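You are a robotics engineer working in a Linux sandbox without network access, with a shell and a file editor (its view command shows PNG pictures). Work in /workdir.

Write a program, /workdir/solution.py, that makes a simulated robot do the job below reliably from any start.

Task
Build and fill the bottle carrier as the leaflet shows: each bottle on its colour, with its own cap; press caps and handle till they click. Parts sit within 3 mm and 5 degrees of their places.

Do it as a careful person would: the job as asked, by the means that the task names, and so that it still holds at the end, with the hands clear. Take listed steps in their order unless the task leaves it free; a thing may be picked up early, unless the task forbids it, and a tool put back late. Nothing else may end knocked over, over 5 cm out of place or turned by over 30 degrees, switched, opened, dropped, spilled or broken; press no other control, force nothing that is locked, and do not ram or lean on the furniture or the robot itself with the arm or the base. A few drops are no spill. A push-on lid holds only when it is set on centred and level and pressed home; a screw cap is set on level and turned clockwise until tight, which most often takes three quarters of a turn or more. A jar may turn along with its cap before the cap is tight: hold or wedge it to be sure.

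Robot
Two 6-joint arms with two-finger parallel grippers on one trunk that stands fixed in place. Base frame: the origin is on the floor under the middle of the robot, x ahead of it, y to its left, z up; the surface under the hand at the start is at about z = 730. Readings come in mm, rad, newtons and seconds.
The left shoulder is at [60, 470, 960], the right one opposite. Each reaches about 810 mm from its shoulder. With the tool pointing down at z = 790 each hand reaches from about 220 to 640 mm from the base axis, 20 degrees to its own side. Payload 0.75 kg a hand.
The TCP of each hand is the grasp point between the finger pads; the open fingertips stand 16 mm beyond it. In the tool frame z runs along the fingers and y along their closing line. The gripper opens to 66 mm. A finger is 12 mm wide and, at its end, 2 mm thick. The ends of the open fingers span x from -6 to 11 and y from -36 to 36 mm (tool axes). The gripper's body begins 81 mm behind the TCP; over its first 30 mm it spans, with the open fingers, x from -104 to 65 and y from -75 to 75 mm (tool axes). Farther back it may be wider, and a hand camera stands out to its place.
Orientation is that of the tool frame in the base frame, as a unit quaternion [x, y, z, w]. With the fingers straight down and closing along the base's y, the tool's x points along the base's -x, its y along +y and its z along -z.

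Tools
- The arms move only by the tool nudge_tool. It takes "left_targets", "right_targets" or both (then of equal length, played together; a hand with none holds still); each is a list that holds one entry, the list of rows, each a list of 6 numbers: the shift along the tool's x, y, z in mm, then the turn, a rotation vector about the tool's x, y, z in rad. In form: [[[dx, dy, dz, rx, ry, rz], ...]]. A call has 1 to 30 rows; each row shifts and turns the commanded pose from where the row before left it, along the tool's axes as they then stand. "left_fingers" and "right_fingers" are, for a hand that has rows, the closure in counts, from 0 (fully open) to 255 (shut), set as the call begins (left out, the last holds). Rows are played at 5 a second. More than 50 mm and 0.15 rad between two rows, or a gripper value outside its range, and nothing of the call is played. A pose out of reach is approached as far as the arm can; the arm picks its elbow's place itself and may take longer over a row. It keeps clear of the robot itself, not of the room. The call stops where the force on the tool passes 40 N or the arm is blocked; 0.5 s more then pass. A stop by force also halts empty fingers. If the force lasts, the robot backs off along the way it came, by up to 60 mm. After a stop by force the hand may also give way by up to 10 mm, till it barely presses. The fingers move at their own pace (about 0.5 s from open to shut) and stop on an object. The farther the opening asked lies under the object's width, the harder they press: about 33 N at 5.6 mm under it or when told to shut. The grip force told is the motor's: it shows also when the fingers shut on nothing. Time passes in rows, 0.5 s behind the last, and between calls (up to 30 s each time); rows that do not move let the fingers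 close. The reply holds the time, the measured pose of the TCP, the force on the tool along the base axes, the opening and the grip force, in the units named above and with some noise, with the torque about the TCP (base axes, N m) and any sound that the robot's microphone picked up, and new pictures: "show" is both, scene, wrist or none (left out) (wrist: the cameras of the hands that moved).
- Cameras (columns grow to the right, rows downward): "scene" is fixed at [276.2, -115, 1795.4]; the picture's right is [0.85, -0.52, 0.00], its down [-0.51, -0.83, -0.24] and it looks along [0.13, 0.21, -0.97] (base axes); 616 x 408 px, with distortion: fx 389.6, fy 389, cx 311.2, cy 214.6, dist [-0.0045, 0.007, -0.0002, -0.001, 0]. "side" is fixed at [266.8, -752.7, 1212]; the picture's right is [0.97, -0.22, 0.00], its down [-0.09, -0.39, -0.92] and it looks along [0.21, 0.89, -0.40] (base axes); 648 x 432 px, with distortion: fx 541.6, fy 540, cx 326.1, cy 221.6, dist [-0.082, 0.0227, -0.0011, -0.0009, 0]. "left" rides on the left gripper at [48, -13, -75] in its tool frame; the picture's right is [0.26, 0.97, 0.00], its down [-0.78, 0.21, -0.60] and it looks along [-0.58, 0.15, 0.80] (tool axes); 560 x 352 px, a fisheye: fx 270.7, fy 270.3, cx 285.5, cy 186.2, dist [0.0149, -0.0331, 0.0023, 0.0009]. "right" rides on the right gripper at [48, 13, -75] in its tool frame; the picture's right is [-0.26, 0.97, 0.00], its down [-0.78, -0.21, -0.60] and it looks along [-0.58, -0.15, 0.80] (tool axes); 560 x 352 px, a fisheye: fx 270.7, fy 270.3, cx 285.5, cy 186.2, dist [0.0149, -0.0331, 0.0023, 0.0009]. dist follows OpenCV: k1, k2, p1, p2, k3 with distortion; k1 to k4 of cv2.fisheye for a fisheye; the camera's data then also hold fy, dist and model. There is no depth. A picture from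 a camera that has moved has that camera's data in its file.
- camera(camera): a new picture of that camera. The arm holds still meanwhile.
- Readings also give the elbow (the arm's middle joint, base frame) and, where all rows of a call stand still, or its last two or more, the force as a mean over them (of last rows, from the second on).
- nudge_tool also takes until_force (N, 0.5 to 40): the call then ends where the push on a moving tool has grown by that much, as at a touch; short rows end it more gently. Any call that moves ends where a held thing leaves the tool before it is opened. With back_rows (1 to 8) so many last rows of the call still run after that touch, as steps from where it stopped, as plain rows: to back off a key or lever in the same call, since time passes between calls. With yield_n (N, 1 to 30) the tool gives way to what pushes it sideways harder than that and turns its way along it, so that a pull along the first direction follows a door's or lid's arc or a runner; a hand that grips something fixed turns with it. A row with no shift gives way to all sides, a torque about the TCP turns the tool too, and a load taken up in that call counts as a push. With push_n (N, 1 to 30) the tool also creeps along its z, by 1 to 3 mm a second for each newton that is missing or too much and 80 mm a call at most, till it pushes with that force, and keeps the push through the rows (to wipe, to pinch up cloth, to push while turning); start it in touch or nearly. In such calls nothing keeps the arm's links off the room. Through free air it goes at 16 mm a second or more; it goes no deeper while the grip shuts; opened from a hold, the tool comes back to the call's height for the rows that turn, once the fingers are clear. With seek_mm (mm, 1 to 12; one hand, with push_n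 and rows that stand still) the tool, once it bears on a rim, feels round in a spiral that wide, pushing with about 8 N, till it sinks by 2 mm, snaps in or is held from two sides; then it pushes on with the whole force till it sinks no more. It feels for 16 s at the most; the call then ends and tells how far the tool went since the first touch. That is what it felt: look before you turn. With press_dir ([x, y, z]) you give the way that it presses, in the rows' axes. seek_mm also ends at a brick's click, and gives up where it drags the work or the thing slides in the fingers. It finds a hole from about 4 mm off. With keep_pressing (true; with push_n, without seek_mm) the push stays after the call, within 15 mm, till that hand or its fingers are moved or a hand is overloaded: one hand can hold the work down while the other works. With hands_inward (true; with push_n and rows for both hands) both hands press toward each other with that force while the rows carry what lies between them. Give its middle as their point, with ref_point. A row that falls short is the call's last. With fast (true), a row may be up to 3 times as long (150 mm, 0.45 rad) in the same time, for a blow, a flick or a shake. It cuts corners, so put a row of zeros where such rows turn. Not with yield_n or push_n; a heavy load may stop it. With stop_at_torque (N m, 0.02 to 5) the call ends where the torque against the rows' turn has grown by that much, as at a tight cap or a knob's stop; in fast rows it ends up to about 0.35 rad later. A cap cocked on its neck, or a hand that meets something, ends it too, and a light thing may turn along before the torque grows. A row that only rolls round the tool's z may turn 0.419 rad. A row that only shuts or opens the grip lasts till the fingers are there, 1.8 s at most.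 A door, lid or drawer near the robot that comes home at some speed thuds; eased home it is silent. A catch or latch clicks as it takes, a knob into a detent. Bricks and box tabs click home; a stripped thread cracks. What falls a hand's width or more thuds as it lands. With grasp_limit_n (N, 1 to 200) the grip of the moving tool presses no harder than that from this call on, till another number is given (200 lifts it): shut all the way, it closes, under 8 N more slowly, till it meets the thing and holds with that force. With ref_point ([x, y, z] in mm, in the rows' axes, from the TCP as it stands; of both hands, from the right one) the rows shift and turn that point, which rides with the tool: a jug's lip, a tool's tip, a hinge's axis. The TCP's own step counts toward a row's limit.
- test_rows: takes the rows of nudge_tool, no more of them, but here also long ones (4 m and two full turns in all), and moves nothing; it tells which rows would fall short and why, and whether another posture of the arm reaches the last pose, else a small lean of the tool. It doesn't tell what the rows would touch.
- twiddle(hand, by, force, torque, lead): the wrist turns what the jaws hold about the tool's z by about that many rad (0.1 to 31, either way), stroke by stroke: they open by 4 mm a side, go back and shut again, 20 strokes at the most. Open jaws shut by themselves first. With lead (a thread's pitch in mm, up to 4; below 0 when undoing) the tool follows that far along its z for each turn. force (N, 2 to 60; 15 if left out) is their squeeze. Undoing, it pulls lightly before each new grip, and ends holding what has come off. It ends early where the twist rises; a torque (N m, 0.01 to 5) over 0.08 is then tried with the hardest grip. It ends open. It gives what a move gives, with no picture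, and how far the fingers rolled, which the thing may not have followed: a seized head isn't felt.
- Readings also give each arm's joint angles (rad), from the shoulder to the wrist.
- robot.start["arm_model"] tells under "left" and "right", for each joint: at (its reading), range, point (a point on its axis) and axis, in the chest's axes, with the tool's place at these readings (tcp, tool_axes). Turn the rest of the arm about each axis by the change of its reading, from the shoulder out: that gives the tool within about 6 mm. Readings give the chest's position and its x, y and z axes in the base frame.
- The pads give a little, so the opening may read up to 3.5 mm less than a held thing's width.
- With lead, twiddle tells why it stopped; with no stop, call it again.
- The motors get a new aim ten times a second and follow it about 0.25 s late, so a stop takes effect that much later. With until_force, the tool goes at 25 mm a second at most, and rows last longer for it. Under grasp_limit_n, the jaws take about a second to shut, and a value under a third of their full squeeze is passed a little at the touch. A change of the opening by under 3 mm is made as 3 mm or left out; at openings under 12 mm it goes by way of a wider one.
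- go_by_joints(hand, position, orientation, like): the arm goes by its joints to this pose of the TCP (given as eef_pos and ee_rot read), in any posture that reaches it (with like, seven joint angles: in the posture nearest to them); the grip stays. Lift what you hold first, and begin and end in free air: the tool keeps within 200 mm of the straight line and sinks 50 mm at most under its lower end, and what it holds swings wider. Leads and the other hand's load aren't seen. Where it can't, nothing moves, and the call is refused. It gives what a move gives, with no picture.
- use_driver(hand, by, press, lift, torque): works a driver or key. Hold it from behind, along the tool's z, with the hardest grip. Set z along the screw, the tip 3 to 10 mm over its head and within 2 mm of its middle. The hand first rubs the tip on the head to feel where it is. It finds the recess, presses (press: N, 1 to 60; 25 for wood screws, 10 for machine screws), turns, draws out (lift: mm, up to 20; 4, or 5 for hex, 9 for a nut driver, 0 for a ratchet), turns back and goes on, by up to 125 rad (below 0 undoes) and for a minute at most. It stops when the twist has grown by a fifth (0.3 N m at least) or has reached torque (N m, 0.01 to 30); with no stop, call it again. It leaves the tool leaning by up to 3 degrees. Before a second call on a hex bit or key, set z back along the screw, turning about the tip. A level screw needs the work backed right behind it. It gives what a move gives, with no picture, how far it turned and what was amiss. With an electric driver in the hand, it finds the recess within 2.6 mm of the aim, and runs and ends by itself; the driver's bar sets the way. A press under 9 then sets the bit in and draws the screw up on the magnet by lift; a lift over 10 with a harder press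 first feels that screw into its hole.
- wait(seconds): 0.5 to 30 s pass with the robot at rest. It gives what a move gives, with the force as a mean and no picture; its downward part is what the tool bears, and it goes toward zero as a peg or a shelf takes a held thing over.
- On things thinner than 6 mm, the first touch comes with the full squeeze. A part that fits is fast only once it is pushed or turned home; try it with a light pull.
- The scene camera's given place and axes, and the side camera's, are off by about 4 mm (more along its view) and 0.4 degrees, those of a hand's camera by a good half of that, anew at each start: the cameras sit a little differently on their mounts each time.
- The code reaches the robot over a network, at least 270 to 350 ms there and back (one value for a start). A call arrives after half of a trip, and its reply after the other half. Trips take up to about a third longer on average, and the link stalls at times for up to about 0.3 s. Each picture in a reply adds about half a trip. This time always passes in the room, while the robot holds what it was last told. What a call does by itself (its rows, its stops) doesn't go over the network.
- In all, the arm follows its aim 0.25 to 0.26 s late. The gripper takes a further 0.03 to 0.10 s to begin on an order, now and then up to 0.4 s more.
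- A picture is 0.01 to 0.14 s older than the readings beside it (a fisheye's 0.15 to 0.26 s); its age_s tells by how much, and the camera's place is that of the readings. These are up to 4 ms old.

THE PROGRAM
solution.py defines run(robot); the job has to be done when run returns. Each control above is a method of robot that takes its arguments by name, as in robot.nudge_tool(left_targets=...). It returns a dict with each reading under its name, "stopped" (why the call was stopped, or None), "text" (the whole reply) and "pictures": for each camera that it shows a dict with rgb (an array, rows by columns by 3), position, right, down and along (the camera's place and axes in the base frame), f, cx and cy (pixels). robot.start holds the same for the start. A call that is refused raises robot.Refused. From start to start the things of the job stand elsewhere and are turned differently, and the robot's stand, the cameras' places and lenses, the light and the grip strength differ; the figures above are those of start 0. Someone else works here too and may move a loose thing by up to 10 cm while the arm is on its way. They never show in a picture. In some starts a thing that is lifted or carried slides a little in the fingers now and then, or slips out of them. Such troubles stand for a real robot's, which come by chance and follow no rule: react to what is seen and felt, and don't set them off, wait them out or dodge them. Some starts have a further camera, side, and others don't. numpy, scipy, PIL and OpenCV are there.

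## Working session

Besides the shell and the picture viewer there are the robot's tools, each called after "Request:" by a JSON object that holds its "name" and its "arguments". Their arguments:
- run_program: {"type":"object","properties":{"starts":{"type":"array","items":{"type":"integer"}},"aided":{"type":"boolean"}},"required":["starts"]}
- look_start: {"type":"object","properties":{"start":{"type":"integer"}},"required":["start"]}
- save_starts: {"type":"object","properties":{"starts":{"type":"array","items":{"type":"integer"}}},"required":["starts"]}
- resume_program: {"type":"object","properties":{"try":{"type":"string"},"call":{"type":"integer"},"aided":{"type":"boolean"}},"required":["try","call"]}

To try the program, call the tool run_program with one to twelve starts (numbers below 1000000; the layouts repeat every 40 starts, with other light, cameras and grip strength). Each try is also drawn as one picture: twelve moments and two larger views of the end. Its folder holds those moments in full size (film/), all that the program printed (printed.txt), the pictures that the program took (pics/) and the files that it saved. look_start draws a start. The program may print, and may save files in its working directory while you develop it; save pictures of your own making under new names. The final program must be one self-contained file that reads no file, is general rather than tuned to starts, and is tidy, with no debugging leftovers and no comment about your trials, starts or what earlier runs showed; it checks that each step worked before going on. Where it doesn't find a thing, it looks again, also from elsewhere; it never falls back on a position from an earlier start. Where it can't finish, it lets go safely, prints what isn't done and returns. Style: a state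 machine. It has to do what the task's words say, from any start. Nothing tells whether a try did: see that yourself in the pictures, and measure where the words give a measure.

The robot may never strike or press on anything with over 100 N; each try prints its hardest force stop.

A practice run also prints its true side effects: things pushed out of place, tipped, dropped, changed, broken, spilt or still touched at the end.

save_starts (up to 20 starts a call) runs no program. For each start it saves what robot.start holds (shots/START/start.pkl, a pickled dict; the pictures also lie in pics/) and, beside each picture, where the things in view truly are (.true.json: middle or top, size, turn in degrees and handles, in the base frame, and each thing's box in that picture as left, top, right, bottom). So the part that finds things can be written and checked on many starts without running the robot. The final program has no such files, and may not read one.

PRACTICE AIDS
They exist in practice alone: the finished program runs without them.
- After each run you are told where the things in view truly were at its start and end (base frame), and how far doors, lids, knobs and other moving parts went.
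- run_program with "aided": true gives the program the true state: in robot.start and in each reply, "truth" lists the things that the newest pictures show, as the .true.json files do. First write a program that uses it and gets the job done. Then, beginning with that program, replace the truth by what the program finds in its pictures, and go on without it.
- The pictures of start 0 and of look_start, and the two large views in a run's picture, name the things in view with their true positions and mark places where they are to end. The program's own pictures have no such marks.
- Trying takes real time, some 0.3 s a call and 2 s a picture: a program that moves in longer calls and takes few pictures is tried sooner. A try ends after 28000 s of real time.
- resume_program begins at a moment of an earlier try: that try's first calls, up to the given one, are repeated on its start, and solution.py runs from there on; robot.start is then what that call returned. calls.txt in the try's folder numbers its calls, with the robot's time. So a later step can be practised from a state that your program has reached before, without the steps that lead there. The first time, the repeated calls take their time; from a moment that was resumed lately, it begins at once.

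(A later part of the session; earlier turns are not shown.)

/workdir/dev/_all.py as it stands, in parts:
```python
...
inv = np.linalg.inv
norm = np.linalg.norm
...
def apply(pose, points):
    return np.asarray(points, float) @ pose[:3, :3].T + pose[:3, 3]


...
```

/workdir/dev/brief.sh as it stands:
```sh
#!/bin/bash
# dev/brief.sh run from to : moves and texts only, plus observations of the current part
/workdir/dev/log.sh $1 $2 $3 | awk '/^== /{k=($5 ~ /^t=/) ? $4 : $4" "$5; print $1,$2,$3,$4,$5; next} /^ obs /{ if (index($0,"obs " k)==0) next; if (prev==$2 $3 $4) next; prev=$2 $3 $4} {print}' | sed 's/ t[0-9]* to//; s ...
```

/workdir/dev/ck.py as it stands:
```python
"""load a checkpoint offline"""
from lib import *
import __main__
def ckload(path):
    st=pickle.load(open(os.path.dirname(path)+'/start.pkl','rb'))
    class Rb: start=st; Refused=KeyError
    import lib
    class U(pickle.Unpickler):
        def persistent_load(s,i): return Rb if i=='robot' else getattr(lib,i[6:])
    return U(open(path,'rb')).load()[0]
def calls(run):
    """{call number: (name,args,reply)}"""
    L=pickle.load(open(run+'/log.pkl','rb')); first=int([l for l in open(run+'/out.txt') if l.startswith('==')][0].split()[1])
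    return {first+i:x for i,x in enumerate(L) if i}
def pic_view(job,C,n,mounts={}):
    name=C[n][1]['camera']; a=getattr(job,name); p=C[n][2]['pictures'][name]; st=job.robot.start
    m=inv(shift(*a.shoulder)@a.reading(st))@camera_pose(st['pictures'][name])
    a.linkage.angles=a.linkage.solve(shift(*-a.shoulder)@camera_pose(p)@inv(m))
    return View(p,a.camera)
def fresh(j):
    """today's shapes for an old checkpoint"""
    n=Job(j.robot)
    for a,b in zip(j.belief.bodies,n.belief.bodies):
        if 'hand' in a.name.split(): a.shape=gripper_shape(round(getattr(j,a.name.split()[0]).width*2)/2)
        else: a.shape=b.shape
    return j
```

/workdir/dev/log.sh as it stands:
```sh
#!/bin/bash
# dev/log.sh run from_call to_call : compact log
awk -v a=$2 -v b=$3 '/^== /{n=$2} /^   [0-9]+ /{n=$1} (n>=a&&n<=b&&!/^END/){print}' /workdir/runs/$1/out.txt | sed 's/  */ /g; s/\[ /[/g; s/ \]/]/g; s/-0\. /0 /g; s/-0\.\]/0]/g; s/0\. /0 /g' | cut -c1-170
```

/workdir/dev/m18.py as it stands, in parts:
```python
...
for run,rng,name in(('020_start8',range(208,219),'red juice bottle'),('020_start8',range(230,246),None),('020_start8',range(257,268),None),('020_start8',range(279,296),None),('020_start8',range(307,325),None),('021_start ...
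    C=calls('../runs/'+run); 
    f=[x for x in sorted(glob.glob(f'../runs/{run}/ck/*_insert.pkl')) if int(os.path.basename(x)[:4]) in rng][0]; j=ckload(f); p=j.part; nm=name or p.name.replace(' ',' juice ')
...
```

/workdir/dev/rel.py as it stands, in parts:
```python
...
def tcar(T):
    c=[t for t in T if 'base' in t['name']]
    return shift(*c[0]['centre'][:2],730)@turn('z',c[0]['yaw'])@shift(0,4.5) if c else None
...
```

```bash
cd /workdir/dev; cat > tr.py <<'E'
"""tr.py run from to name: log lines with the thing's true place in the carrier's frame"""
from rel import *
import re,subprocess
run,a,b,name=sys.argv[1],int(sys.argv[2]),int(sys.argv[3]),sys.argv[4]
C=calls('../runs/'+run)
for l in subprocess.run(['./brief.sh',run,str(a),str(b)],capture_output=True,text=True).stdout.split('\n'):
    m=re.match(r' (\d+) ',l); x=''
    if m and int(m[1]) in C and not isinstance(C[int(m[1])][2],Exception):
        T=C[int(m[1])][2].get('truth') or []; K=tcar(T)
        if K is not None: x=' | '+' '.join(f"{apply(inv(K),t['centre']).round(1).tolist()} t{t['tilt']}" for t in T if name in t['name'] and norm(np.array(t['centre'][:2])-K[:2,3])<130)
    print(l.rstrip()+x.replace(',',''))
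E
OMP_NUM_THREADS=1 python tr.py 026_start1 229 279 "purple juice bottle"; OMP_NUM_THREADS=1 python tr.py 026_start1 292 310 "orange juice bottle"
```

```text
 230 l [347 94 836] err [-1.2 -1.5 1.1] 0.3d F [1 -1 1] [-1.8 1.3 26.1] | [63.5 -31.4 86.0] t0
 obs name plate 0231l q=0.97 [-0.1 -0.1 0 -0.1 0 0]
 obs green bottle 0232r q=0.91 [0.2 0 0 0 0 0]
 obs long divider 0232r q=0.95 [0 0 0 0 0 0]
 obs short divider 0232r q=0.92 [0 0 0 0 0 0]
 obs handle 0232r q=0.88 [0 0 0 0 0 0]
 obs carrier 0231l+0232r q=0.89 [0.3 -0.1 0 0 0 0]
 obs purple bottle 0231l+0232r q=0.79 [0.4 0.1 -0.1 0.1 -0.3 0]
== 232 insert purple bottle
 233 l [348 94 818] err [-0.1 -0.4 0.4] 0.3d F [2 -2 2] [-0.6 0 7.4] | [65.5 -33.4 67.0] t1
 234 l [348 94 814] err [-0.2 0.5 -1.8] 0.2d F [0 -2 2] [0.4 0 1.2] | [66.5 -33.3 61.0] t1
 235 l [348 94 811] err [-0.5 1 0.2] 0.2d F [1 1 7] [0.9 0.4 0.2] | [66.5 -32.3 60.0] t1
== 235 centre purple bottle
 236 l [348 94 810] err [-0.4 1 0.7] 0.2d F [-1 3 7] [0.9 0.3 0.2] | [66.5 -32.3 60.0] t1
 237 l [348 94 810] err [-0.4 0.9 0.7] 0.2d F [-1 3 7] [0.8 0.3 0.2] | [66.5 -32.3 60.0] t1
 238 l [348 94 810] err [0.7 -0.3 0.5] 0.5d F [0 1 7] [-0.6 -1.1 0] | [65.5 -33.4 60.0] t1
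 239 l [348 94 810] err [0.8 -0.4 0.5] 0.5d F [0 2 10] [-0.7 -1.2 0] | [65.5 -33.4 60.0] t1
 240 l [348 94 810] err [0.8 -0.4 0.5] 0.5d F [0 2 6] [-0.8 -1 0] | [65.5 -33.4 60.0] t0
 241 l [348 94 810] err [0.8 -0.4 0.5] 0.5d F [0 0 5] [-0.8 -1 0] | [65.5 -33.4 60.0] t0
 242 l [348 94 810] err [-1.1 0.9 0.7] 0.2d F [-1 1 5] [0.8 1.3 0.2] | [66.5 -32.3 60.0] t1
 243 l [348 94 810] err [-1.1 1 0.7] 0.2d F [1 0 6] [0.9 1.3 0.2] | [66.5 -32.3 60.0] t1
 244 l [348 94 810] err [-1 1 0.7] 0.2d F [-2 3 6] [0.9 1.2 0.2] | [66.5 -32.3 60.0] t1
== 244 release purple bottle
 245 l fingers 15 w 62.7 F 0.1 | [67.5 -31.3 60.0] t0
 246 l [347 94 871] err [1 -0.5 2.5] 0.5d F [0 0 -3] | [67.5 -31.3 60.0] t0
 obs purple bottle 0247l+0248r q=0.90 [-1.3 -2 0 0 0 0]
== 248 check purple bottle
CHECK purple bottle False False [3.1 1.8 0 0 0 0]
== 248 choose purple bottle
== 248 grasp purple bottle
 249 r [229 36 1001] err [-0.5 -0.3 -1.7] 0.5d F [0 -7 -2] | [67.5 -31.3 60.0] t0
 250 l [347 94 896] err [0.5 0 1.6] 0.3d F [0 1 -2] | [67.5 -31.3 60.0] t0
 obs purple bottle 0251l q=0.81 [0 0 0 0 0 0]
 252 l [347 94 843] err [-1 0.8 -0.1] 0.4d F [1 -1 1] | [67.5 -31.3 60.0] t0
 obs purple bottle 0253l q=0.90 [0.1 -0.1 0 0 0 0]
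 254 l [347 94 821] err [-2.5 1 -1.6] 0.4d F [0 0 2] | [67.5 -31.3 60.0] t0
 255 l [347 94 821] err [0.5 -0.9 -3.4] 0.4d F [1 -1 2] | [67.5 -31.3 60.0] t0
 256 l fingers 254 w 48.6 F 27.6 | [67.5 -31.3 60.0] t0
 obs purple bottle 0257l+0258r q=0.84 [0 1.1 0 0 0 0]
 259 l [348 91 817] err [-0.3 0.1 0.1] 0.2d F [-3 5 4] [-0.1 0.3 0.1] | [64.5 -32.4 60.0] t0
== 259 centre purple bottle
== 259 release purple bottle
 260 l fingers 15 w 62.7 F 0.1 | [66.5 -31.3 60.0] t0
 261 l [347 92 878] err [-0.5 -0.6 -1.4] 0.3d F [-1 0 -3] | [66.5 -31.3 60.0] t0
 obs purple bottle 0262l+0263r q=0.93 [-0.2 -1.5 0 0 0 0]
== 263 check purple bottle
CHECK purple bottle False False [2.6 2.2 0 0 0 0]
== 263 choose purple bottle
== 263 grasp purple bottle
 265 r [300 -330 1000] err [-0.2 0.7 0.5] 0.4d F [0 1 2] | [66.5 -31.3 60.0] t0
 266 r [262 4 929] err [-0.2 -0.6 -0.1] 0.3d F [-2 -3 0] | [66.5 -31.3 60.0] t0
 267 l [346 94 896] err [-1.8 -0.6 -1.2] 0.3d F [0 0 -3] | [66.5 -31.3 60.0] t0
 obs purple bottle 0268l q=0.79 [-0.1 0 0 0 0 0]
 269 l [346 94 843] err [-1.1 0.5 -0.7] 0.4d F [1 -1 1] | [66.5 -31.3 60.0] t0
 obs purple bottle 0270l q=0.91 [0.1 -0.2 0 0 0 0]
 271 l [346 94 821] err [-0.5 0.9 -1.2] 0.3d F [1 0 1] | [66.5 -31.3 60.0] t0
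 272 l fingers 254 w 48.6 F 28.2 | [66.5 -31.3 60.0] t0
 obs purple bottle 0273l+0274r q=0.86 [-0.2 1.2 0 0 0 0]
 275 l [347 92 819] err [0 0.4 -0.1] 0.1d F [-3 4 2] [0.4 0 -0.1] | [65.5 -32.4 60.0] t0
== 275 centre purple bottle
== 275 release purple bottle
 276 l fingers 15 w 62.7 F 0.1 | [65.5 -32.4 60.0] t0
 277 l [347 93 879] err [-0.6 -0.9 -2.3] 0.2d F [0 0 -4] | [65.5 -32.4 60.0] t0
 obs purple bottle 0278l+0279r q=0.90 [0.2 -0.6 0 0 0 0]
== 279 check purple bottle
CHECK purple bottle True False [1.3 1.1 0 0 0 0]
== 279 choose purple bottle
== 279 grasp orange bottle

 293 l [279 31 845] err [-0.9 -0.5 0.3] 0.4d F [1 -1 2] [-0.5 1 25.3] | [1.3 35.5 85.0] t0
 obs short divider 0294l q=0.91 [0 0.1 0 0 0 0]
 obs purple bottle 0294l q=0.89 [0 0 0 0 0 0]
 obs long divider 0294l q=1.00 [0 0.1 0 0 0 0]
 obs green bottle 0295r q=0.80 [0 0 0 0 0 0]
 obs long divider 0295r q=1.00 [0 0 0 0 0 0]
 obs short divider 0295r q=0.98 [0 0 0 0 0 0]
 obs carrier 0294l+0295r q=0.89 [0.1 0 0 0 0 0]
 obs orange bottle 0294l+0295r q=0.81 [0 -0.2 -0.2 -0.1 0.1 0]
== 295 insert orange bottle
 296 l [279 31 827] err [-0.9 0 0.4] 0.5d F [0 -2 1] [0 1.3 7.4] | [1.3 35.5 67.0] t0
 297 l [279 31 827] err [-0.1 -0.6 -0.1] 0.4d F [0 -2 2] [-0.9 0.1 6.9] | [0.3 34.5 67.0] t0
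 298 l [279 31 827] err [-0.2 -0.3 -0.4] 0.4d F [1 -1 1] [-0.6 0.2 6.6] | [1.3 34.5 66.0] t0
 299 l [279 31 823] err [1.1 1.7 -0.4] 0.7d F [0 0 1] [2.3 -1.3 2.6] | [3.4 32.6 63.0] t1
 300 l [279 31 820] err [1.5 0.5 0.4] 0.6d F [0 1 5] [0.8 -1.9 0.5] | [2.4 32.5 60.0] t1
== 300 centre orange bottle
 301 l [279 31 819] err [1.4 -0.1 0.8] 0.6d F [1 0 6] [0 -1.7 0.3] | [1.4 32.5 60.0] t0
 302 l [279 31 819] err [1.6 -0.4 0.8] 0.3d F [0 1 9] [-0.6 -1.6 0.2] | [1.4 32.5 60.0] t0
 303 l [279 31 819] err [1.6 -0.4 0.8] 0.3d F [2 -1 6] [-0.6 -1.6 0.2] | [1.4 32.5 60.0] t0
 304 l [279 31 819] err [1.5 -0.2 0.8] 0.5d F [2 0 8] [-0.5 -1.3 0.3] | [1.4 32.5 60.0] t0
 305 l [279 31 819] err [1.5 -0.2 0.8] 0.4d F [2 -1 6] [-0.5 -1.3 0.3] | [1.4 32.5 60.0] t0
 306 l [279 31 819] err [0.4 0.9 0.9] 0.6d F [1 0 7] [0.8 0.2 0.4] | [2.3 33.5 60.0] t0
== 306 release orange bottle
 307 l fingers 15 w 62.3 F 0.2 | [3.3 34.6 60.0] t0
 308 l [279 32 880] err [-0.3 -0.3 0.7] 0.1d F [-1 0 -3] | [3.3 34.6 60.0] t0
 obs orange bottle 0309l+0310r q=0.89 [-1.2 -0.1 0 0 0 0]
== 310 check orange bottle
CHECK orange bottle False False [2.4 1.3 0 0 0 0]
== 310 choose orange bottle
== 310 grasp orange bottle
```

```bash
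cd /workdir; wc -l src/*.py; ls dev; ls runs | tail -20; cat dev/build.sh
```

```text
  111 src/a_geometry.py
  271 src/b_shapes.py
  334 src/c_belief.py
  358 src/d_arm.py
  159 src/e_parts.py
  569 src/f_job.py
 1802 total
_all.py
b1.py
b2.py
brief.sh
build.sh
c1.py
ck.py
e2.py
e3.py
e4.py
e5.py
err5.pkl
ev.py
exp_base.py
f2.py
f3.py
fake.py
fing.pkl
geo.py
lag.py
lag2.py
lib.py
log.sh
m1.py
m10.py
m11.py
m12.py
m13.py
m14.py
m15.py
m16.py
m17.py
m18.py
m2.py
m3.py
m4.py
m5.py
m6.py
m7.py
m8.py
m9.py
mont.py
off.py
plot.py
poses1.pkl
poses2.pkl
poses4.pkl
rel.py
st.py
sum.sh
t1.pkl
t1.py
t2.py
t3.py
t4.py
tr.py
wrap.py
012_start1
012_start2
012_start5
013_start8
014_start8
015_start8
016_start8
017_start8
018_start8
019_start8
020_start8
021_start8
022_start8
023_start8
024_start8
025_start8
026_start1
026_start2
026_start3
026_start4
#!/bin/bash
# usage: dev/build.sh ["python options line"]
cd /workdir; cat src/*.py > solution.py; python - "$1" <<'PY'
import sys
open('solution.py','a').write(open('dev/wrap.py').read().replace('#OPTIONS',sys.argv[1] if len(sys.argv)>1 else ''))
PY
python -c "import ast;ast.parse(open('/workdir/solution.py').read())"
```

```bash
cd /workdir; cat src/a_geometry.py src/b_shapes.py
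```

```text
"""Builds and fills the bottle carrier with two arms.

The arms' readings are a few degrees off, so one Kalman filter holds the joint offsets, the camera mounts and the
poses of all things, and every picture refines it by fitting the things' edges. A state machine draws the carrier to
where both arms reach it and then takes the parts through the leaflet's steps, checking each before it goes on.
Lengths are in mm, angles in degrees unless they are joint angles, and poses are 4 x 4 matrices.
"""
from contextlib import contextmanager
from functools import lru_cache
from itertools import pairwise, product

import cv2
import numpy as np
from scipy.spatial import ConvexHull
from scipy.spatial.transform import Rotation

TABLE = 730.0
COLOURS = ("red", "orange", "yellow", "green", "blue", "purple")
HUES = {"red": (0, 10), "orange": (26, 9), "yellow": (54, 10), "green": (138, 28), "blue": (216, 14),
        "purple": (265, 16), "wood": (31, 12)}
inv = np.linalg.inv
norm = np.linalg.norm


# ---------------------------------------------------------------------------------------------------- poses

def shift(x=0.0, y=0.0, z=0.0):
    pose = np.eye(4)
    pose[:3, 3] = x, y, z
    return pose


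def turn(axis, degrees):
    i, j = {"x": (1, 2), "y": (2, 0), "z": (0, 1)}[axis]
    pose = np.eye(4)
    pose[i, i] = pose[j, j] = np.cos(np.radians(degrees))
    pose[j, i] = np.sin(np.radians(degrees))
    pose[i, j] = -pose[j, i]
    return pose


def screw(step):
    """The pose of a shift and a rotation vector."""
    pose = shift(*step[:3])
    pose[:3, :3] = cv2.Rodrigues(np.array(step[3:], float))[0]
    return pose


def unscrew(pose):
    return np.r_[pose[:3, 3], Rotation.from_matrix(pose[:3, :3]).as_rotvec()]


def apply(pose, points):
    return np.asarray(points, float) @ pose[:3, :3].T + pose[:3, 3]


def adjoint(pose):
    """Takes a small motion in the pose's own axes to the same motion in its parent's."""
    out = np.zeros((6, 6))
    out[:3, :3] = out[3:, 3:] = pose[:3, :3]
    out[:3, 3:] = np.cross(pose[:3, 3], pose[:3, :3].T).T
    return out


def unit(vectors):
    return vectors / (norm(vectors, axis=-1, keepdims=True) + 1e-12)


def wrap(degrees):
    return (degrees + 180) % 360 - 180


def heading(vector):
    return np.degrees(np.arctan2(vector[1], vector[0]))


def slant(pose):
    """How far the pose's z axis leans from straight up."""
    return np.degrees(np.arccos(np.clip(pose[2, 2], -1, 1)))


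def gap(a, b):
    """The distance and the angle between two poses."""
    step = unscrew(inv(a) @ b)
    return norm(step[:3]), np.degrees(norm(step[3:]))


def between(a, b, step):
    """Poses on the straight way from a to b."""
    distance, angle = gap(a, b)
    count = int(max(distance / step, angle / min(7.5, step / 2))) + 1
    return [a @ screw(unscrew(inv(a) @ b) * (i + 1) / count) for i in range(count)]


def spread(xy=0.0, z=0.0, tilt=0.0, yaw=0.0):
    return np.array([xy, xy, z, *np.radians([tilt, tilt, yaw])])


def pointing(point, yaw, tilt=0.0):
    """The tool at a point with its fingers down, leaning so that they point towards the heading yaw."""
    return shift(*point) @ turn("z", yaw) @ turn("y", 180 - tilt)


def fingertips(point, yaw, tilt=0.0):
    """Like pointing, with the middle of the fingertips at the point."""
    return pointing(point, yaw, tilt) @ shift(-2.5, 0, -16.9)


def upright(pose, height):
    """The pose stood upright at a height."""
    return shift(*pose[:2, 3], height) @ turn("z", heading(pose[:3, 0]))


# ---------------------------------------------------------------------------------------------------- shapes

def circle(centre, radius, count):
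    angles = (np.arange(count) + 0.5) * 2 * np.pi / count
    return np.asarray(centre, float) + radius * np.c_[np.cos(angles), np.sin(angles), 0 * angles]


def along(a, b, step, trim=1.5):
    """Points on a line, as fractions of it."""
    length = norm(np.subtract(b, a))
    count = max(2, round(length / step))
    trim = min(trim / length, 0.25)
    return trim + (np.arange(count)[:, None] + 0.5) / count * (1 - 2 * trim)


class Shape:
    """What a thing shows in a picture (edges, outlines of round parts, colours) and the convex solids it fills."""

    def __init__(self, colour=None):
        self.colour = colour
        self.edges = np.zeros((0, 9))
        self.tubes = np.zeros((0, 8))
        self.planes = np.zeros((0, 4))
        self.starts = []
        self.skin = np.zeros((0, 3))
        self.patches = []

    def line(self, a, b, step=5.0):
        run = np.subtract(b, a, dtype=float)
        points = a + along(a, b, step) * run
        self.edges = np.r_[self.edges, np.c_[points, np.tile(unit(run), (len(points), 1)), 0 * points]]

    def loop(self, corners, step=5.0):
        for a, b in zip(corners, np.roll(corners, 1, 0)):
            self.line(a, b, step)

    def ring(self, centre, radius, count=24, rounded=False):
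        """A circular edge. A rounded one shows only on its far side."""
        points = circle(centre, radius, count)
        outward = (points - centre) / radius
        self.edges = np.r_[self.edges, np.c_[points, np.cross([0, 0, 1], outward), rounded * outward]]

    def tube(self, a, b, radius_a, radius_b, step=5.0):
        run = np.subtract(b, a, dtype=float)
        t = along(a, b, step, 0.5)
        rows = np.c_[a + t * run, np.tile(unit(run), (len(t), 1)), radius_a + t * (radius_b - radius_a),
                     0 * t + (radius_b - radius_a) / norm(run)]
        self.tubes = np.r_[self.tubes, rows]

    def solid(self, corners):
        corners = np.asarray(corners, float)
        hull = ConvexHull(corners)
        self.starts.append(len(self.planes))
        self.planes = np.r_[self.planes, np.unique(hull.equations.round(4), axis=0)]
        pairs = {tuple(sorted(pair)) for face in hull.simplices for pair in zip(face, np.roll(face, 1))}
        skin = [corners]
        for a, b in corners[np.array(sorted(pairs))]:
            skin.append(np.linspace(a, b, min(int(norm(b - a) / 14), 20) + 2)[1:-1])
        skin = np.vstack(skin)
        self.skin = np.r_[self.skin, skin[np.unique(np.round(skin / 4), axis=0, return_index=True)[1]]]

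    def box(self, low, high):
        self.solid(list(product(*zip(low, high))))

    def barrel(self, x, y, profile):
        self.solid(np.vstack([circle((x, y, z), radius, 12) for z, radius in profile]))

    def patch(self, colour, points, weight):
        """Points that show the colour, or with a negative weight points that should not."""
        self.patches.append((colour, np.asarray(points, float), weight))

    def outline(self, eye):
        """Points on the edges as seen from the eye, and the edges' directions there."""
        centre, axis, radius, slope = self.tubes[:, :3], self.tubes[:, 3:6], self.tubes[:, 6:7], self.tubes[:, 7:]
        rise = ((eye - centre) * axis).sum(1, keepdims=True)
        toward = eye - centre - rise * axis
        cosine = (radius + slope * rise) / (norm(toward, axis=1, keepdims=True) + 1e-9)
        seen = abs(cosine[:, 0]) < 0.9
        sideways = np.cross(axis, unit(toward)) * np.sqrt(np.maximum(1 - cosine ** 2, 0))
        edges = self.edges[((eye - self.edges[:, :3]) * self.edges[:, 6:]).sum(1) <= 0]
        points, directions = [edges[:, :3]], [edges[:, 3:6]]
        for side in (-1, 1):
            outward = cosine * unit(toward) + side * sideways
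            points.append((centre + radius * outward)[seen])
            directions.append(unit(axis + slope * outward)[seen])
        return np.vstack(points), np.vstack(directions)

    def hides(self, eye, points, margin):
        """Which points lie behind the solids, grown by the margin."""
        at_eye = self.planes[:, :3] @ eye + self.planes[:, 3] - margin
        change = (points - eye) @ self.planes[:, :3].T + 1e-9
        crossing = -at_eye / change
        enter = np.maximum.reduceat(np.where(change < 0, crossing, 0), self.starts, axis=1)
        leave = np.minimum.reduceat(np.where(change > 0, crossing, 1), self.starts, axis=1)
        return ((enter < np.minimum(leave, 1)) & (enter > 0)).any(1)

    def bounds(self):
        middle = (self.skin.min(0) + self.skin.max(0)) / 2
        return middle, norm(self.skin - middle, axis=1).max()

    def distance(self, points):
        """A lower bound of each point's distance from the solids."""
        heights = points @ self.planes[:, :3].T + self.planes[:, 3]
        return np.maximum.reduceat(heights, self.starts, axis=-1).min(-1)


def rectangle(x, y, z):
    return np.array([(x[0], y[0], z), (x[1], y[0], z), (x[1], y[1], z), (x[0], y[1], z)], float)


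def field(x, y, z, count):
    return [(a, b, z) for a in np.linspace(*x, count[0]) for b in np.linspace(*y, count[1])]


FLOOR, WALL_TOP, WALL_X, WALL_Y, WALL = 7.2, 49.7, 94.0, 64.0, 7.6
DOTS = {colour: (64.0 * (i % 3 - 1), 33.0 if i < 3 else -33.0) for i, colour in enumerate(COLOURS)}
SOCKET_X = 110.5


def carrier_shape():
    """The origin is under the middle of the dots, x is the long way and the plate's holder is at -y."""
    shape = Shape()
    x, y = WALL_X + WALL, WALL_Y + WALL
    for z in (FLOOR, WALL_TOP):
        shape.loop(rectangle((-WALL_X, WALL_X), (-WALL_Y, WALL_Y), z), 6)
    for z in (0, WALL_TOP):
        shape.loop(rectangle((-x, x), (-y, y), z), 6)
    for corner in rectangle((-x, x), (-y, y), 0):
        shape.line(corner, corner + [0, 0, WALL_TOP])
    for colour, dot in DOTS.items():
        shape.ring((*dot, FLOOR), 16.9)
        shape.patch(colour, circle((*dot, FLOOR), 9, 5), 1 / 6)
        shape.patch(colour, circle((*dot, FLOOR), 25, 6), -1 / 9)
    shape.patch("wood", field((-32, 32), (-33, 33), FLOOR, (2, 3)), 0.2)
    shape.box((-x, -y, 0), (x, y, FLOOR))
    shape.box((-28, -81, 7), (28, -y, 37))
    for side in (-1, 1):
        shape.box((-x, side * WALL_Y, 0), (x, side * y, WALL_TOP))
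        shape.box((side * WALL_X, -y, 0), (side * x, y, WALL_TOP))
        shape.ring((side * SOCKET_X, 0, 50), 9, 16)
        shape.barrel(side * SOCKET_X, 0, [(15, 9), (50, 9)])
    return shape


def board_shape(length, thickness, height, slots=(), slot_span=(0, 0)):
    """The origin is the middle of the lower edge."""
    shape = Shape()
    x, y = (-length / 2, length / 2), (-thickness / 2, thickness / 2)
    for z in (0, height):
        shape.loop(rectangle(x, y, z), 4)
    for corner in rectangle(x, y, 0):
        shape.line(corner, corner + [0, 0, height], 3)
    for slot in slots:
        shape.edges = shape.edges[(abs(shape.edges[:, 0] - slot) > 7) | (abs(shape.edges[:, 2] - slot_span[0]) > 30)]
        for side, face in product((-3, 3), y):
            shape.line((slot + side, face, slot_span[0]), (slot + side, face, slot_span[1]), 4)
    shape.box((x[0], y[0], 0), (x[1], y[1], height))
    return shape


BOTTLE = ((0, 25.0), (78, 25.05), (83, 24.0), (88, 21.4), (96, 16.4))
NECK_RADIUS, BOTTLE_TOP = 13.5, 106.0


def bottle_shape(colour):
    shape = Shape(colour)
    for (low, low_radius), (high, high_radius) in pairwise(BOTTLE):
        shape.tube((0, 0, low), (0, 0, high), low_radius, high_radius, 4)
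    shape.tube((0, 0, 97), (0, 0, BOTTLE_TOP - 2), NECK_RADIUS, NECK_RADIUS, 2.5)
    shape.ring((0, 0, 0), 25, 32)
    shape.ring((0, 0, BOTTLE[-1][0]), BOTTLE[-1][1], 16)
    shape.ring((0, 0, BOTTLE_TOP), 12.4, 24, rounded=True)
    shape.ring((0, 0, BOTTLE_TOP), 11, 28)
    shape.barrel(0, 0, BOTTLE)
    shape.barrel(0, 0, [(95, NECK_RADIUS), (BOTTLE_TOP - 2, NECK_RADIUS), (BOTTLE_TOP - 0.2, 12.4)])
    inside = [circle((0, 0, z), radius, 6) for z, radius in ((25, 18), (50, 18), (78, 18), (98, 10))]
    shape.patch(colour, np.vstack(inside), 1)
    shape.patch(colour, np.r_[circle((0, 0, 115), 45, 8), circle((0, 0, -5), 45, 8)], -0.8)
    return shape


CAP_RADIUS, CAP_TOP = 17.3, 15.5


def cap_shape(colour):
    shape = Shape(colour)
    shape.ring((0, 0, CAP_TOP - 0.1), 16.7, 40, rounded=True)
    shape.ring((0, 0, 0), CAP_RADIUS - 0.2, 32)
    shape.tube((0, 0, 0), (0, 0, CAP_TOP - 1), CAP_RADIUS, CAP_RADIUS, 3)
    shape.barrel(0, 0, [(0, CAP_RADIUS), (CAP_TOP - 2, CAP_RADIUS), (CAP_TOP - 0.1, 16.7)])
    shape.patch(colour, np.r_[circle((0, 0, CAP_TOP), 12, 8), circle((0, 0, 5), 12, 8)], 1)
    shape.patch(colour, circle((0, 0, 8), 30, 12), -1)
    return shape


HANDLE_HEIGHT = 148.0


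def handle_shape():
    """The origin is midway between the ends of the legs."""
    shape = Shape()
    rod, bend, grip = 3.7, 27.0, 9.4
    arc = np.radians(np.linspace(0, 90, 5))
    for side in (-1, 1):
        knee = np.c_[side * (SOCKET_X - bend + bend * np.cos(arc)), 0 * arc, HANDLE_HEIGHT - bend + bend * np.sin(arc)]
        for a, b in pairwise([(side * SOCKET_X, 0, 0), *knee, (side * 50, 0, HANDLE_HEIGHT)]):
            shape.tube(a, b, rod, rod)
            shape.solid([np.add(end, corner) for end in (a, b) for corner in np.r_[np.eye(3), -np.eye(3)] * rod])
    shape.tube((-46, 0, HANDLE_HEIGHT), (46, 0, HANDLE_HEIGHT), grip, grip, 4)
    shape.solid([(x, u, HANDLE_HEIGHT + v) for x in (-50, 50) for u, v, _ in circle((0, 0, 0), grip, 8)])
    shape.patch("wood", field((-40, 40), (0, 0), HANDLE_HEIGHT, (7, 1)), 0.3)
    return shape


TRAY_FLOOR, TRAY_RIM = 6.0, 13.8


def tray_shape(x, y, colour=None):
    shape = Shape(colour)
    shape.loop(rectangle(x, y, TRAY_RIM), 6)
    corner_gap = norm(shape.edges[:, None, :3] - rectangle(x, y, TRAY_RIM), axis=2).min(1)
    shape.edges = shape.edges[corner_gap > 12]
    shape.box((x[0] + 3, y[0] + 3, 0), (x[1] - 3, y[1] - 3, TRAY_FLOOR - 2.5))
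    for end, inward in ((0, 4), (1, -4)):
        shape.box((x[end], y[0], 4), (x[end] + inward, y[1], TRAY_RIM))
        shape.box((x[0], y[end], 4), (x[1], y[end] + inward, TRAY_RIM))
    return shape


def kit_shape():
    """The blue tray. The origin is under the middle of the long divider."""
    shape = tray_shape((-128.5, 128.5), (-144, 82.5), "blue")
    shape.patch("blue", field((-115, 115), (-132, 70), TRAY_FLOOR, (7, 7)), 1)
    shape.patch("blue", np.r_[field((-145, 145), (-135, 75), TRAY_FLOOR, (2, 6)),
                              field((-120, 120), (-160, 100), TRAY_FLOOR, (6, 2))], -1)
    for side in (-1, 1):
        shape.barrel(side * SOCKET_X, 54.5, [(5, 9), (31, 9)])
    return shape


def room_shape():
    """The table, the robot's own stand and the leaflet that leans beyond the work."""
    shape = Shape()
    shape.box((-500, -1000, TABLE - 300), (1000, 1000, TABLE - 2.5))
    shape.box((-500, -700, TABLE - 1), (178, 700, 833))
    shape.solid([(x, y, z) for y in (-700, 700) for x, z in ((712, TABLE), (1000, TABLE), (860, TABLE + 300))])
    shape.skin = shape.skin[:1]
    return shape


@lru_cache(maxsize=None)
def gripper_shape(width):
    """The hand in the tool frame, with the finger edges that its own camera sees."""
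    shape = Shape()
    for side in (-1, 1):
        def finger(x, y, z):
            return x, side * (width / 2 + y), z
        shape.line(finger(-2.6, 0.15, 15), finger(-19.6, 4.95, -31), 3)
        shape.line(finger(7.8, 3.75, 15), finger(14, 17.25, -16), 3)
        shape.line(finger(-1.6, 0.15, 16.9), finger(6.8, 0.15, 16.9), 1.5)
        shape.tube(finger(19.25, 17, -48.15), finger(19.25, 25, -48.15), 7.4, 7.4, 2)
        sections = ((16.9, -2, 7.4, 0, 2.5), (-33, -20.4, 17.3, 5.2, 24.5), (-72, -30, 17, 7, 27))
        shape.solid([finger(x, y, z) for z, x0, x1, y0, y1 in sections for x in (x0, x1) for y in (y0, y1)])
        shape.solid([finger(19.25 + u, y, -48.15 + v) for u, v, _ in circle((0, 0, 0), 7.4, 8) for y in (6, 27)])
    shape.box((-22, -76, -97), (22, 76, -72))
    shape.box((-118, -26, -136), (-40, 26, -92))
    shape.box((-40, -35, -215), (35, 35, -97))
    shape.box((22, -24, -90), (63, 24, -68))
    return shape
```

```bash
cd /workdir; cat src/c_belief.py
```

```text
# ---------------------------------------------------------------------------------------------------- belief

class Body:
    """A rigid thing, placed relative to its parent. It owns six entries of the belief."""

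    def __init__(self, belief, name, shape=None, parent=None, local=None, doubt=None):
        self.belief, self.name, self.shape, self.parent = belief, name, shape, parent
        self.local = local
        self.span = belief.add(self, spread() if doubt is None else doubt)

    @property
    def known(self):
        return self.local is not None

    def pose(self):
        return self.parent.pose() @ self.local if self.parent else self.local

    def rides(self, other):
        return self.parent is not None and (self.parent is other or self.parent.rides(other))

    def load(self):
        """The body and all that rides on it."""
        return [body for body in self.belief.solids() if body is self or body.rides(self)]

    def motions(self):
        """The small motion of the body in the base frame for each entry of the belief."""
        out = self.parent.motions() if self.parent else np.zeros((6, len(self.belief.cov)))
        out[:, self.span] += adjoint(self.pose())
        return out

    def corrected(self, step):
        return self.local @ screw(step)

    def loosen(self, doubt, axes=None):
        """Allows that the body has moved a little, along and about its own axes or the given ones."""
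        lever = (np.eye(6) if axes is None else adjoint(inv(self.pose()) @ axes)) * doubt
        self.belief.cov[self.span, self.span] += lever @ lever.T

    def reset(self, parent, local, doubt):
        """Forgets what was known of the body's place."""
        self.parent, self.local = parent, local
        self.belief.cov[self.span] = self.belief.cov[:, self.span] = 0
        self.loosen(doubt)

    def attach(self, parent):
        """Leaves the body where it is, to move with another parent from now on."""
        pose, motions = self.pose(), self.motions()
        self.parent, self.local = parent, inv(parent.pose()) @ pose if parent else pose
        change = np.eye(len(self.belief.cov))
        change[self.span] = adjoint(inv(pose)) @ (motions - parent.motions() if parent else motions)
        self.belief.cov = change @ self.belief.cov @ change.T


class View:
    """A picture, made ready for finding edges and colours in it."""

    def __init__(self, picture, camera):
        self.lens, self.camera = picture, camera
        rgb = picture["rgb"].astype(np.float32)
        self.image = cv2.GaussianBlur(rgb * (190 / np.percentile(rgb.max(2), 85)), (0, 0), 0.6)
        self.hsv = cv2.cvtColor(self.image, cv2.COLOR_RGB2HSV)
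        dx, dy = cv2.Sobel(self.image, -1, 1, 0) / 8, cv2.Sobel(self.image, -1, 0, 1) / 8
        xx, xy, yy = (dx * dx).sum(2), (dx * dy).sum(2), (dy * dy).sum(2)
        self.grain = np.dstack([xx - yy, 2 * xy]) / (xx + yy + 60)[..., None]
        self.maps = {}

    def project(self, points):
        """Pixels of points given in the camera's own axes."""
        x, y, z = np.moveaxis(points, -1, 0)
        k = self.lens["dist"]
        if self.lens["model"] == "fisheye":
            radius = np.hypot(x, y) + 1e-9
            angle = np.minimum(np.arctan2(radius, z), 1.45)
            scale = angle * np.polyval([*k[3::-1], 1], angle ** 2) / radius
            u, v = x * scale, y * scale
        else:
            x, y = np.clip([x, y] / np.maximum(z, 1), -1.5, 1.5)
            square = x * x + y * y
            scale = np.polyval([k[4], k[1], k[0], 1], square)
            u = x * scale + 2 * k[2] * x * y + k[3] * (square + 2 * x * x)
            v = y * scale + 2 * k[3] * x * y + k[2] * (square + 2 * y * y)
        return np.stack([self.lens["f"] * u + self.lens["cx"], self.lens["fy"] * v + self.lens["cy"]], -1)

    def pixels(self, points):
        return self.project(apply(inv(self.camera.pose()), points))

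    def slopes(self, points):
        """How the points' pixels move with a small motion in the base frame: n x 2 x 6."""
        moved = self.pixels(points[:, None] + np.r_[np.zeros((1, 3)), 0.05 * np.eye(3)])
        slope = (moved[:, 1:] - moved[:, :1]).swapaxes(1, 2) / 0.05
        return np.concatenate([slope, np.cross(points[:, None], slope)], 2)

    def inside(self, pixels):
        height, width = self.image.shape[:2]
        framed = ((pixels > 3) & (pixels < [width - 4, height - 4])).all(-1)
        if self.lens["model"] == "fisheye":
            framed &= norm(pixels - [self.lens["cx"], self.lens["cy"]], axis=-1) < self.lens["f"]
        return framed

    def colour(self, name):
        """The saturation of the pixels that have this hue."""
        if name not in self.maps:
            hue, width = HUES[name]
            match = np.exp(-0.5 * (wrap(self.hsv[..., 0] - hue) / width) ** 2)
            self.maps[name] = match * self.hsv[..., 1] * np.clip(self.hsv[..., 2] / 25 - 1, 0, 1)
        return self.maps[name]

    def directions(self, blur):
        """Edges as vectors of twice their normal's angle, smeared so wide."""
        if blur not in self.maps:
            self.maps[blur] = cv2.GaussianBlur(self.grain, (0, 0), blur) * np.hypot(1, blur / 1.5)
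        return self.maps[blur]

    def nearest_edges(self, pixels, normals, reach):
        """For each pixel the offset along its normal of the best edge within reach, and that edge's strength."""
        offsets = np.arange(-reach - 1, reach + 1.01, 0.5)
        across = pixels[:, None] + offsets[:, None] * normals[:, None]
        tangents = normals[:, None, ::-1] * [1, -1]
        profile = sum(sample(self.image, across + side * tangents, cv2.INTER_CUBIC) for side in (-1.5, 0, 1.5)) / 3
        strength = norm(profile[:, 2:] - profile[:, :-2], axis=2)
        before, here, after = strength[:, :-2], strength[:, 1:-1], strength[:, 2:]
        offsets = offsets[2:-2]
        merit = np.where((here >= before) & (here > after), np.sqrt(here) * np.exp(-(offsets / reach) ** 2), 0)
        best = np.arange(len(pixels)), merit.argmax(1)
        fraction = 0.25 * (before - after)[best] / np.minimum((before - 2 * here + after)[best], -1e-6)
        return offsets[best[1]] + np.clip(fraction, -0.5, 0.5), np.where(merit[best] > 0, here[best], 0)


def sample(image, pixels, method=cv2.INTER_LINEAR):
    return cv2.remap(image, pixels.astype(np.float32), None, method)


class Sighting:
    """The edges and colour patches of one body that one view should show."""

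    def __init__(self, view, body):
        self.view, self.body = view, body
        pose, eye = body.pose(), view.camera.pose()[:3, 3]
        points, directions = body.shape.outline(apply(inv(pose), eye))
        shown = body.belief.visible(view, apply(pose, points), body)
        pixels = view.pixels(apply(pose, points))
        tangents = view.pixels(apply(pose, points + directions)) - pixels
        shown &= norm(tangents, axis=1) > 0.3 * view.lens["f"] / norm(apply(pose, points) - eye, axis=1)
        self.points, self.normals = points[shown], unit(tangents[shown])[:, ::-1] * [1, -1]
        self.patches = []
        for colour, points, weight in body.shape.patches:
            shown = body.belief.visible(view, apply(pose, points), body, solid=False)
            if shown.any():
                self.patches.append((colour, points[shown], weight / len(points)))

    def motions(self):
        return self.body.motions() - self.view.camera.motions()

    def pixels(self, points, motions=None):
        """Where the points show, also after each of some small motions."""
        points = apply(self.body.pose(), points)
        pixels = self.view.pixels(points)
        if motions is None:
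            return pixels
        return pixels + (motions @ self.view.slopes(points).reshape(-1, 6).T).reshape(len(motions), -1, 2)

    def merit(self, motions, blur):
        """How well the picture agrees with the body after each of the small motions."""
        x, y = self.normals.T
        found = sample(self.view.directions(blur), self.pixels(self.points, motions))
        total = (found * np.c_[x * x - y * y, 2 * x * y]).sum(2).mean(1)
        for colour, points, weight in self.patches:
            total += weight * sample(self.view.colour(colour), self.pixels(points, motions)).sum(1)
        return total

    def hue(self):
        """How well the picture shows the colour that the body is known by."""
        for colour, points, weight in self.patches:
            if colour == self.body.shape.colour and weight > 0:
                return sample(self.view.colour(colour), self.pixels(points)[None]).mean()
        return 1.0


class Belief:
    """All bodies and the joint covariance of the errors in their poses."""

    def __init__(self):
        self.bodies = []
        self.cov = np.zeros((0, 0))
        self.random = np.random.default_rng(0)

    def add(self, body, doubt):
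        span = slice(len(self.cov), len(self.cov) + 6)
        self.bodies.append(body)
        self.cov = np.pad(self.cov, (0, 6))
        self.cov[span, span] = np.diag(np.square(doubt))
        return span

    def solids(self, skip=()):
        return [body for body in self.bodies if body.shape and body.known and body not in skip]

    def visible(self, view, points, owner, solid=True):
        """Which points of a body the view shows, clear of the outlines of other bodies."""
        shown = view.inside(view.pixels(points))
        eye = view.camera.pose()[:3, 3]
        for body in self.solids(() if solid else (owner,)):
            if shown.any():
                back = inv(body.pose())
                margin = -0.4 if body is owner else 1.2
                shown[shown] = ~body.shape.hides(apply(back, eye), apply(back, points[shown]), margin)
        return shown

    def exposure(self, body, view):
        """The share of the body that is in the picture with nothing else before it."""
        core = 0.7 * body.shape.skin + 0.3 * body.shape.skin.mean(0)
        return self.visible(view, apply(body.pose(), core), body, solid=False).mean()

    def save(self):
        return self.cov.copy(), [(body.parent, body.local) for body in self.bodies]

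    def restore(self, saved):
        self.cov = saved[0].copy()
        for body, (parent, local) in zip(self.bodies, saved[1]):
            body.parent, body.local = parent, local

    def correct(self, step):
        for body in self.bodies:
            if body.known:
                body.local = body.corrected(step[body.span])

    def likeliest(self, sightings):
        """Draws errors from the belief and narrows them down to the one that best explains the pictures."""
        motions = np.vstack([sighting.motions() for sighting in sightings])
        scale = np.tile([1, 1, 1, 200, 200, 200], len(sightings))[:, None]
        variances, axes = np.linalg.eigh((scale * motions) @ self.cov @ (scale * motions).T)
        keep = variances > 1e-3
        basis = self.cov @ (scale * motions).T @ axes[:, keep] / np.sqrt(variances[keep])
        draws = self.random.standard_normal((1500, keep.sum()))
        shares = np.sqrt([len(sighting.points) for sighting in sightings])
        for _ in range(7):
            moves = np.split(draws @ (motions @ basis).T, len(sightings), 1)
            width = max(np.median(norm(s.pixels(s.points[::5], m[:50]).std(0), axis=1))
                        for s, m in zip(sightings, moves))
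            blur = 6.0 if width > 16 else 3.5 if width > 7 else 2.0 if width > 3 else 1.0
            merit = np.average([s.merit(m, blur) for s, m in zip(sightings, moves)], 0, shares)
            elite = draws[np.argsort(0.004 * (draws ** 2).sum(1) - merit)[:25]]
            if width < 1.5:
                break
            noise = self.random.standard_normal((500, len(elite))) @ (elite - elite.mean(0)) / len(elite) ** 0.5
            draws = np.r_[elite, elite[self.random.integers(10, size=500)] + 0.6 * noise]
        return basis @ elite[:5].mean(0)

    def observe(self, body, views, least=0.45):
        """Fits the body to the pictures. Returns the share of its edges that matched; a poor fit changes nothing."""
        def sight():
            return [s for s in (Sighting(view, body) for view in views) if len(s.points) >= 12]

        saved, sightings = self.save(), sight()
        if not sightings:
            return None
        total = self.likeliest(sightings)
        self.correct(total)
        for reach in (4.0, 3.0, 2.0, 1.5):
            if reach > 2:
                sightings = sight() or sightings
            matches = []
            for s in sightings:
                pixels = s.pixels(s.points)
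                offsets, strength = s.view.nearest_edges(pixels, s.normals, reach)
                matches.append((pixels + offsets[:, None] * s.normals, np.clip(strength / 8 - 0.3, 0, 1)))
            for _ in range(2):
                information, pull, hits = 0, 0, []
                for s, (targets, trust) in zip(sightings, matches):
                    points = apply(body.pose(), s.points)
                    pixels = s.view.pixels(points)
                    misses = ((targets - pixels) * s.normals).sum(1)
                    rows = (s.view.slopes(points) * s.normals[..., None]).sum(1)
                    noise = 0.4 ** 2 + 0.25 ** 2 * (rows[:, :3] ** 2).sum(1)
                    weights = trust / (1 + (3 * misses / reach) ** 2) / noise * min(1, 40 / len(points))
                    bias = np.c_[0.2 * s.normals, 0.003 * ((pixels - pixels.mean(0)) * s.normals).sum(1)]
                    terms = np.c_[rows, misses]
                    shared = bias.T * weights @ terms
                    sums = terms.T * weights @ terms - shared.T @ inv(bias.T * weights @ bias + np.eye(3)) @ shared
                    motions = s.motions()
                    information = information + motions.T @ sums[:6, :6] @ motions
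                    pull = pull + motions.T @ sums[:6, 6]
                    hits.append((abs(misses) < 0.9) & (trust > 0.15))
                cov = np.linalg.solve(np.eye(len(total)) + self.cov @ information, self.cov)
                step = cov @ (pull + information @ total) - total
                self.correct(step)
                total += step
        self.cov = (cov + cov.T) / 2
        quality = np.concatenate(hits).mean() * min(1, max(s.hue() for s in sightings) / 0.25)
        if quality < least:
            self.restore(saved)
        return quality

    def candidates(self, body, view, poses, count):
        """The few of many poses at which the picture's colours suit the body best and nothing else is."""
        def placed(points):
            return np.einsum("kij,nj->kni", poses[:, :3, :3], points) + poses[:, None, :3, 3]

        def suits(colour, points):
            pixels = view.pixels(placed(points))
            return np.concatenate([sample(smooth[colour], block) for block in np.array_split(pixels, 8)]).mean(1)

        smooth = {colour: cv2.GaussianBlur(view.colour(colour), (0, 0), 2) for colour, _, _ in body.shape.patches}
        middle = body.shape.skin.mean(0)[None]
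        poses = poses[self.visible(view, placed(middle)[:, 0], body, solid=False)]
        if len(poses) < 8:
            return []
        merit = sum(weight * suits(colour, points) for colour, points, weight in body.shape.patches)
        marks, found = placed(body.shape.skin[:: len(body.shape.skin) // 4]), []
        while len(found) < count and merit.max() > 0.1:
            found.append(poses[merit.argmax()])
            merit[norm(marks - marks[merit.argmax()], axis=2).max(1) < 30] = 0
        return found

    def discover(self, body, view, pose, doubt):
        """Puts the body where a picture roughly shows it, which ties its errors to those of that camera."""
        body.reset(None, pose, doubt)
        rows = view.slopes(apply(pose, body.shape.skin)).reshape(-1, 6) @ (body.motions() - view.camera.motions())
        information = rows.T @ rows / len(rows) * 6 / 5.0 ** 2
        self.cov = np.linalg.solve(np.eye(len(self.cov)) + self.cov @ information, self.cov)

    def clearance(self, movers, poses, skip=()):
        """The least distance from the other bodies of shapes that ride on a frame, for each pose of that frame."""
        least = np.full(len(poses), 60.0)
        for shape, offset in movers:
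            middle, radius = shape.bounds()
            for body in self.solids(skip):
                relative = inv(body.pose()) @ np.asarray(poses) @ offset
                near = body.shape.distance(relative[:, :3] @ np.r_[middle, 1]) < radius + least
                for i in np.flatnonzero(near):
                    least[i] = min(least[i], body.shape.distance(apply(relative[i], shape.skin)).min(),
                                   shape.distance(apply(inv(relative[i]), body.shape.skin)).min())
        return least
```

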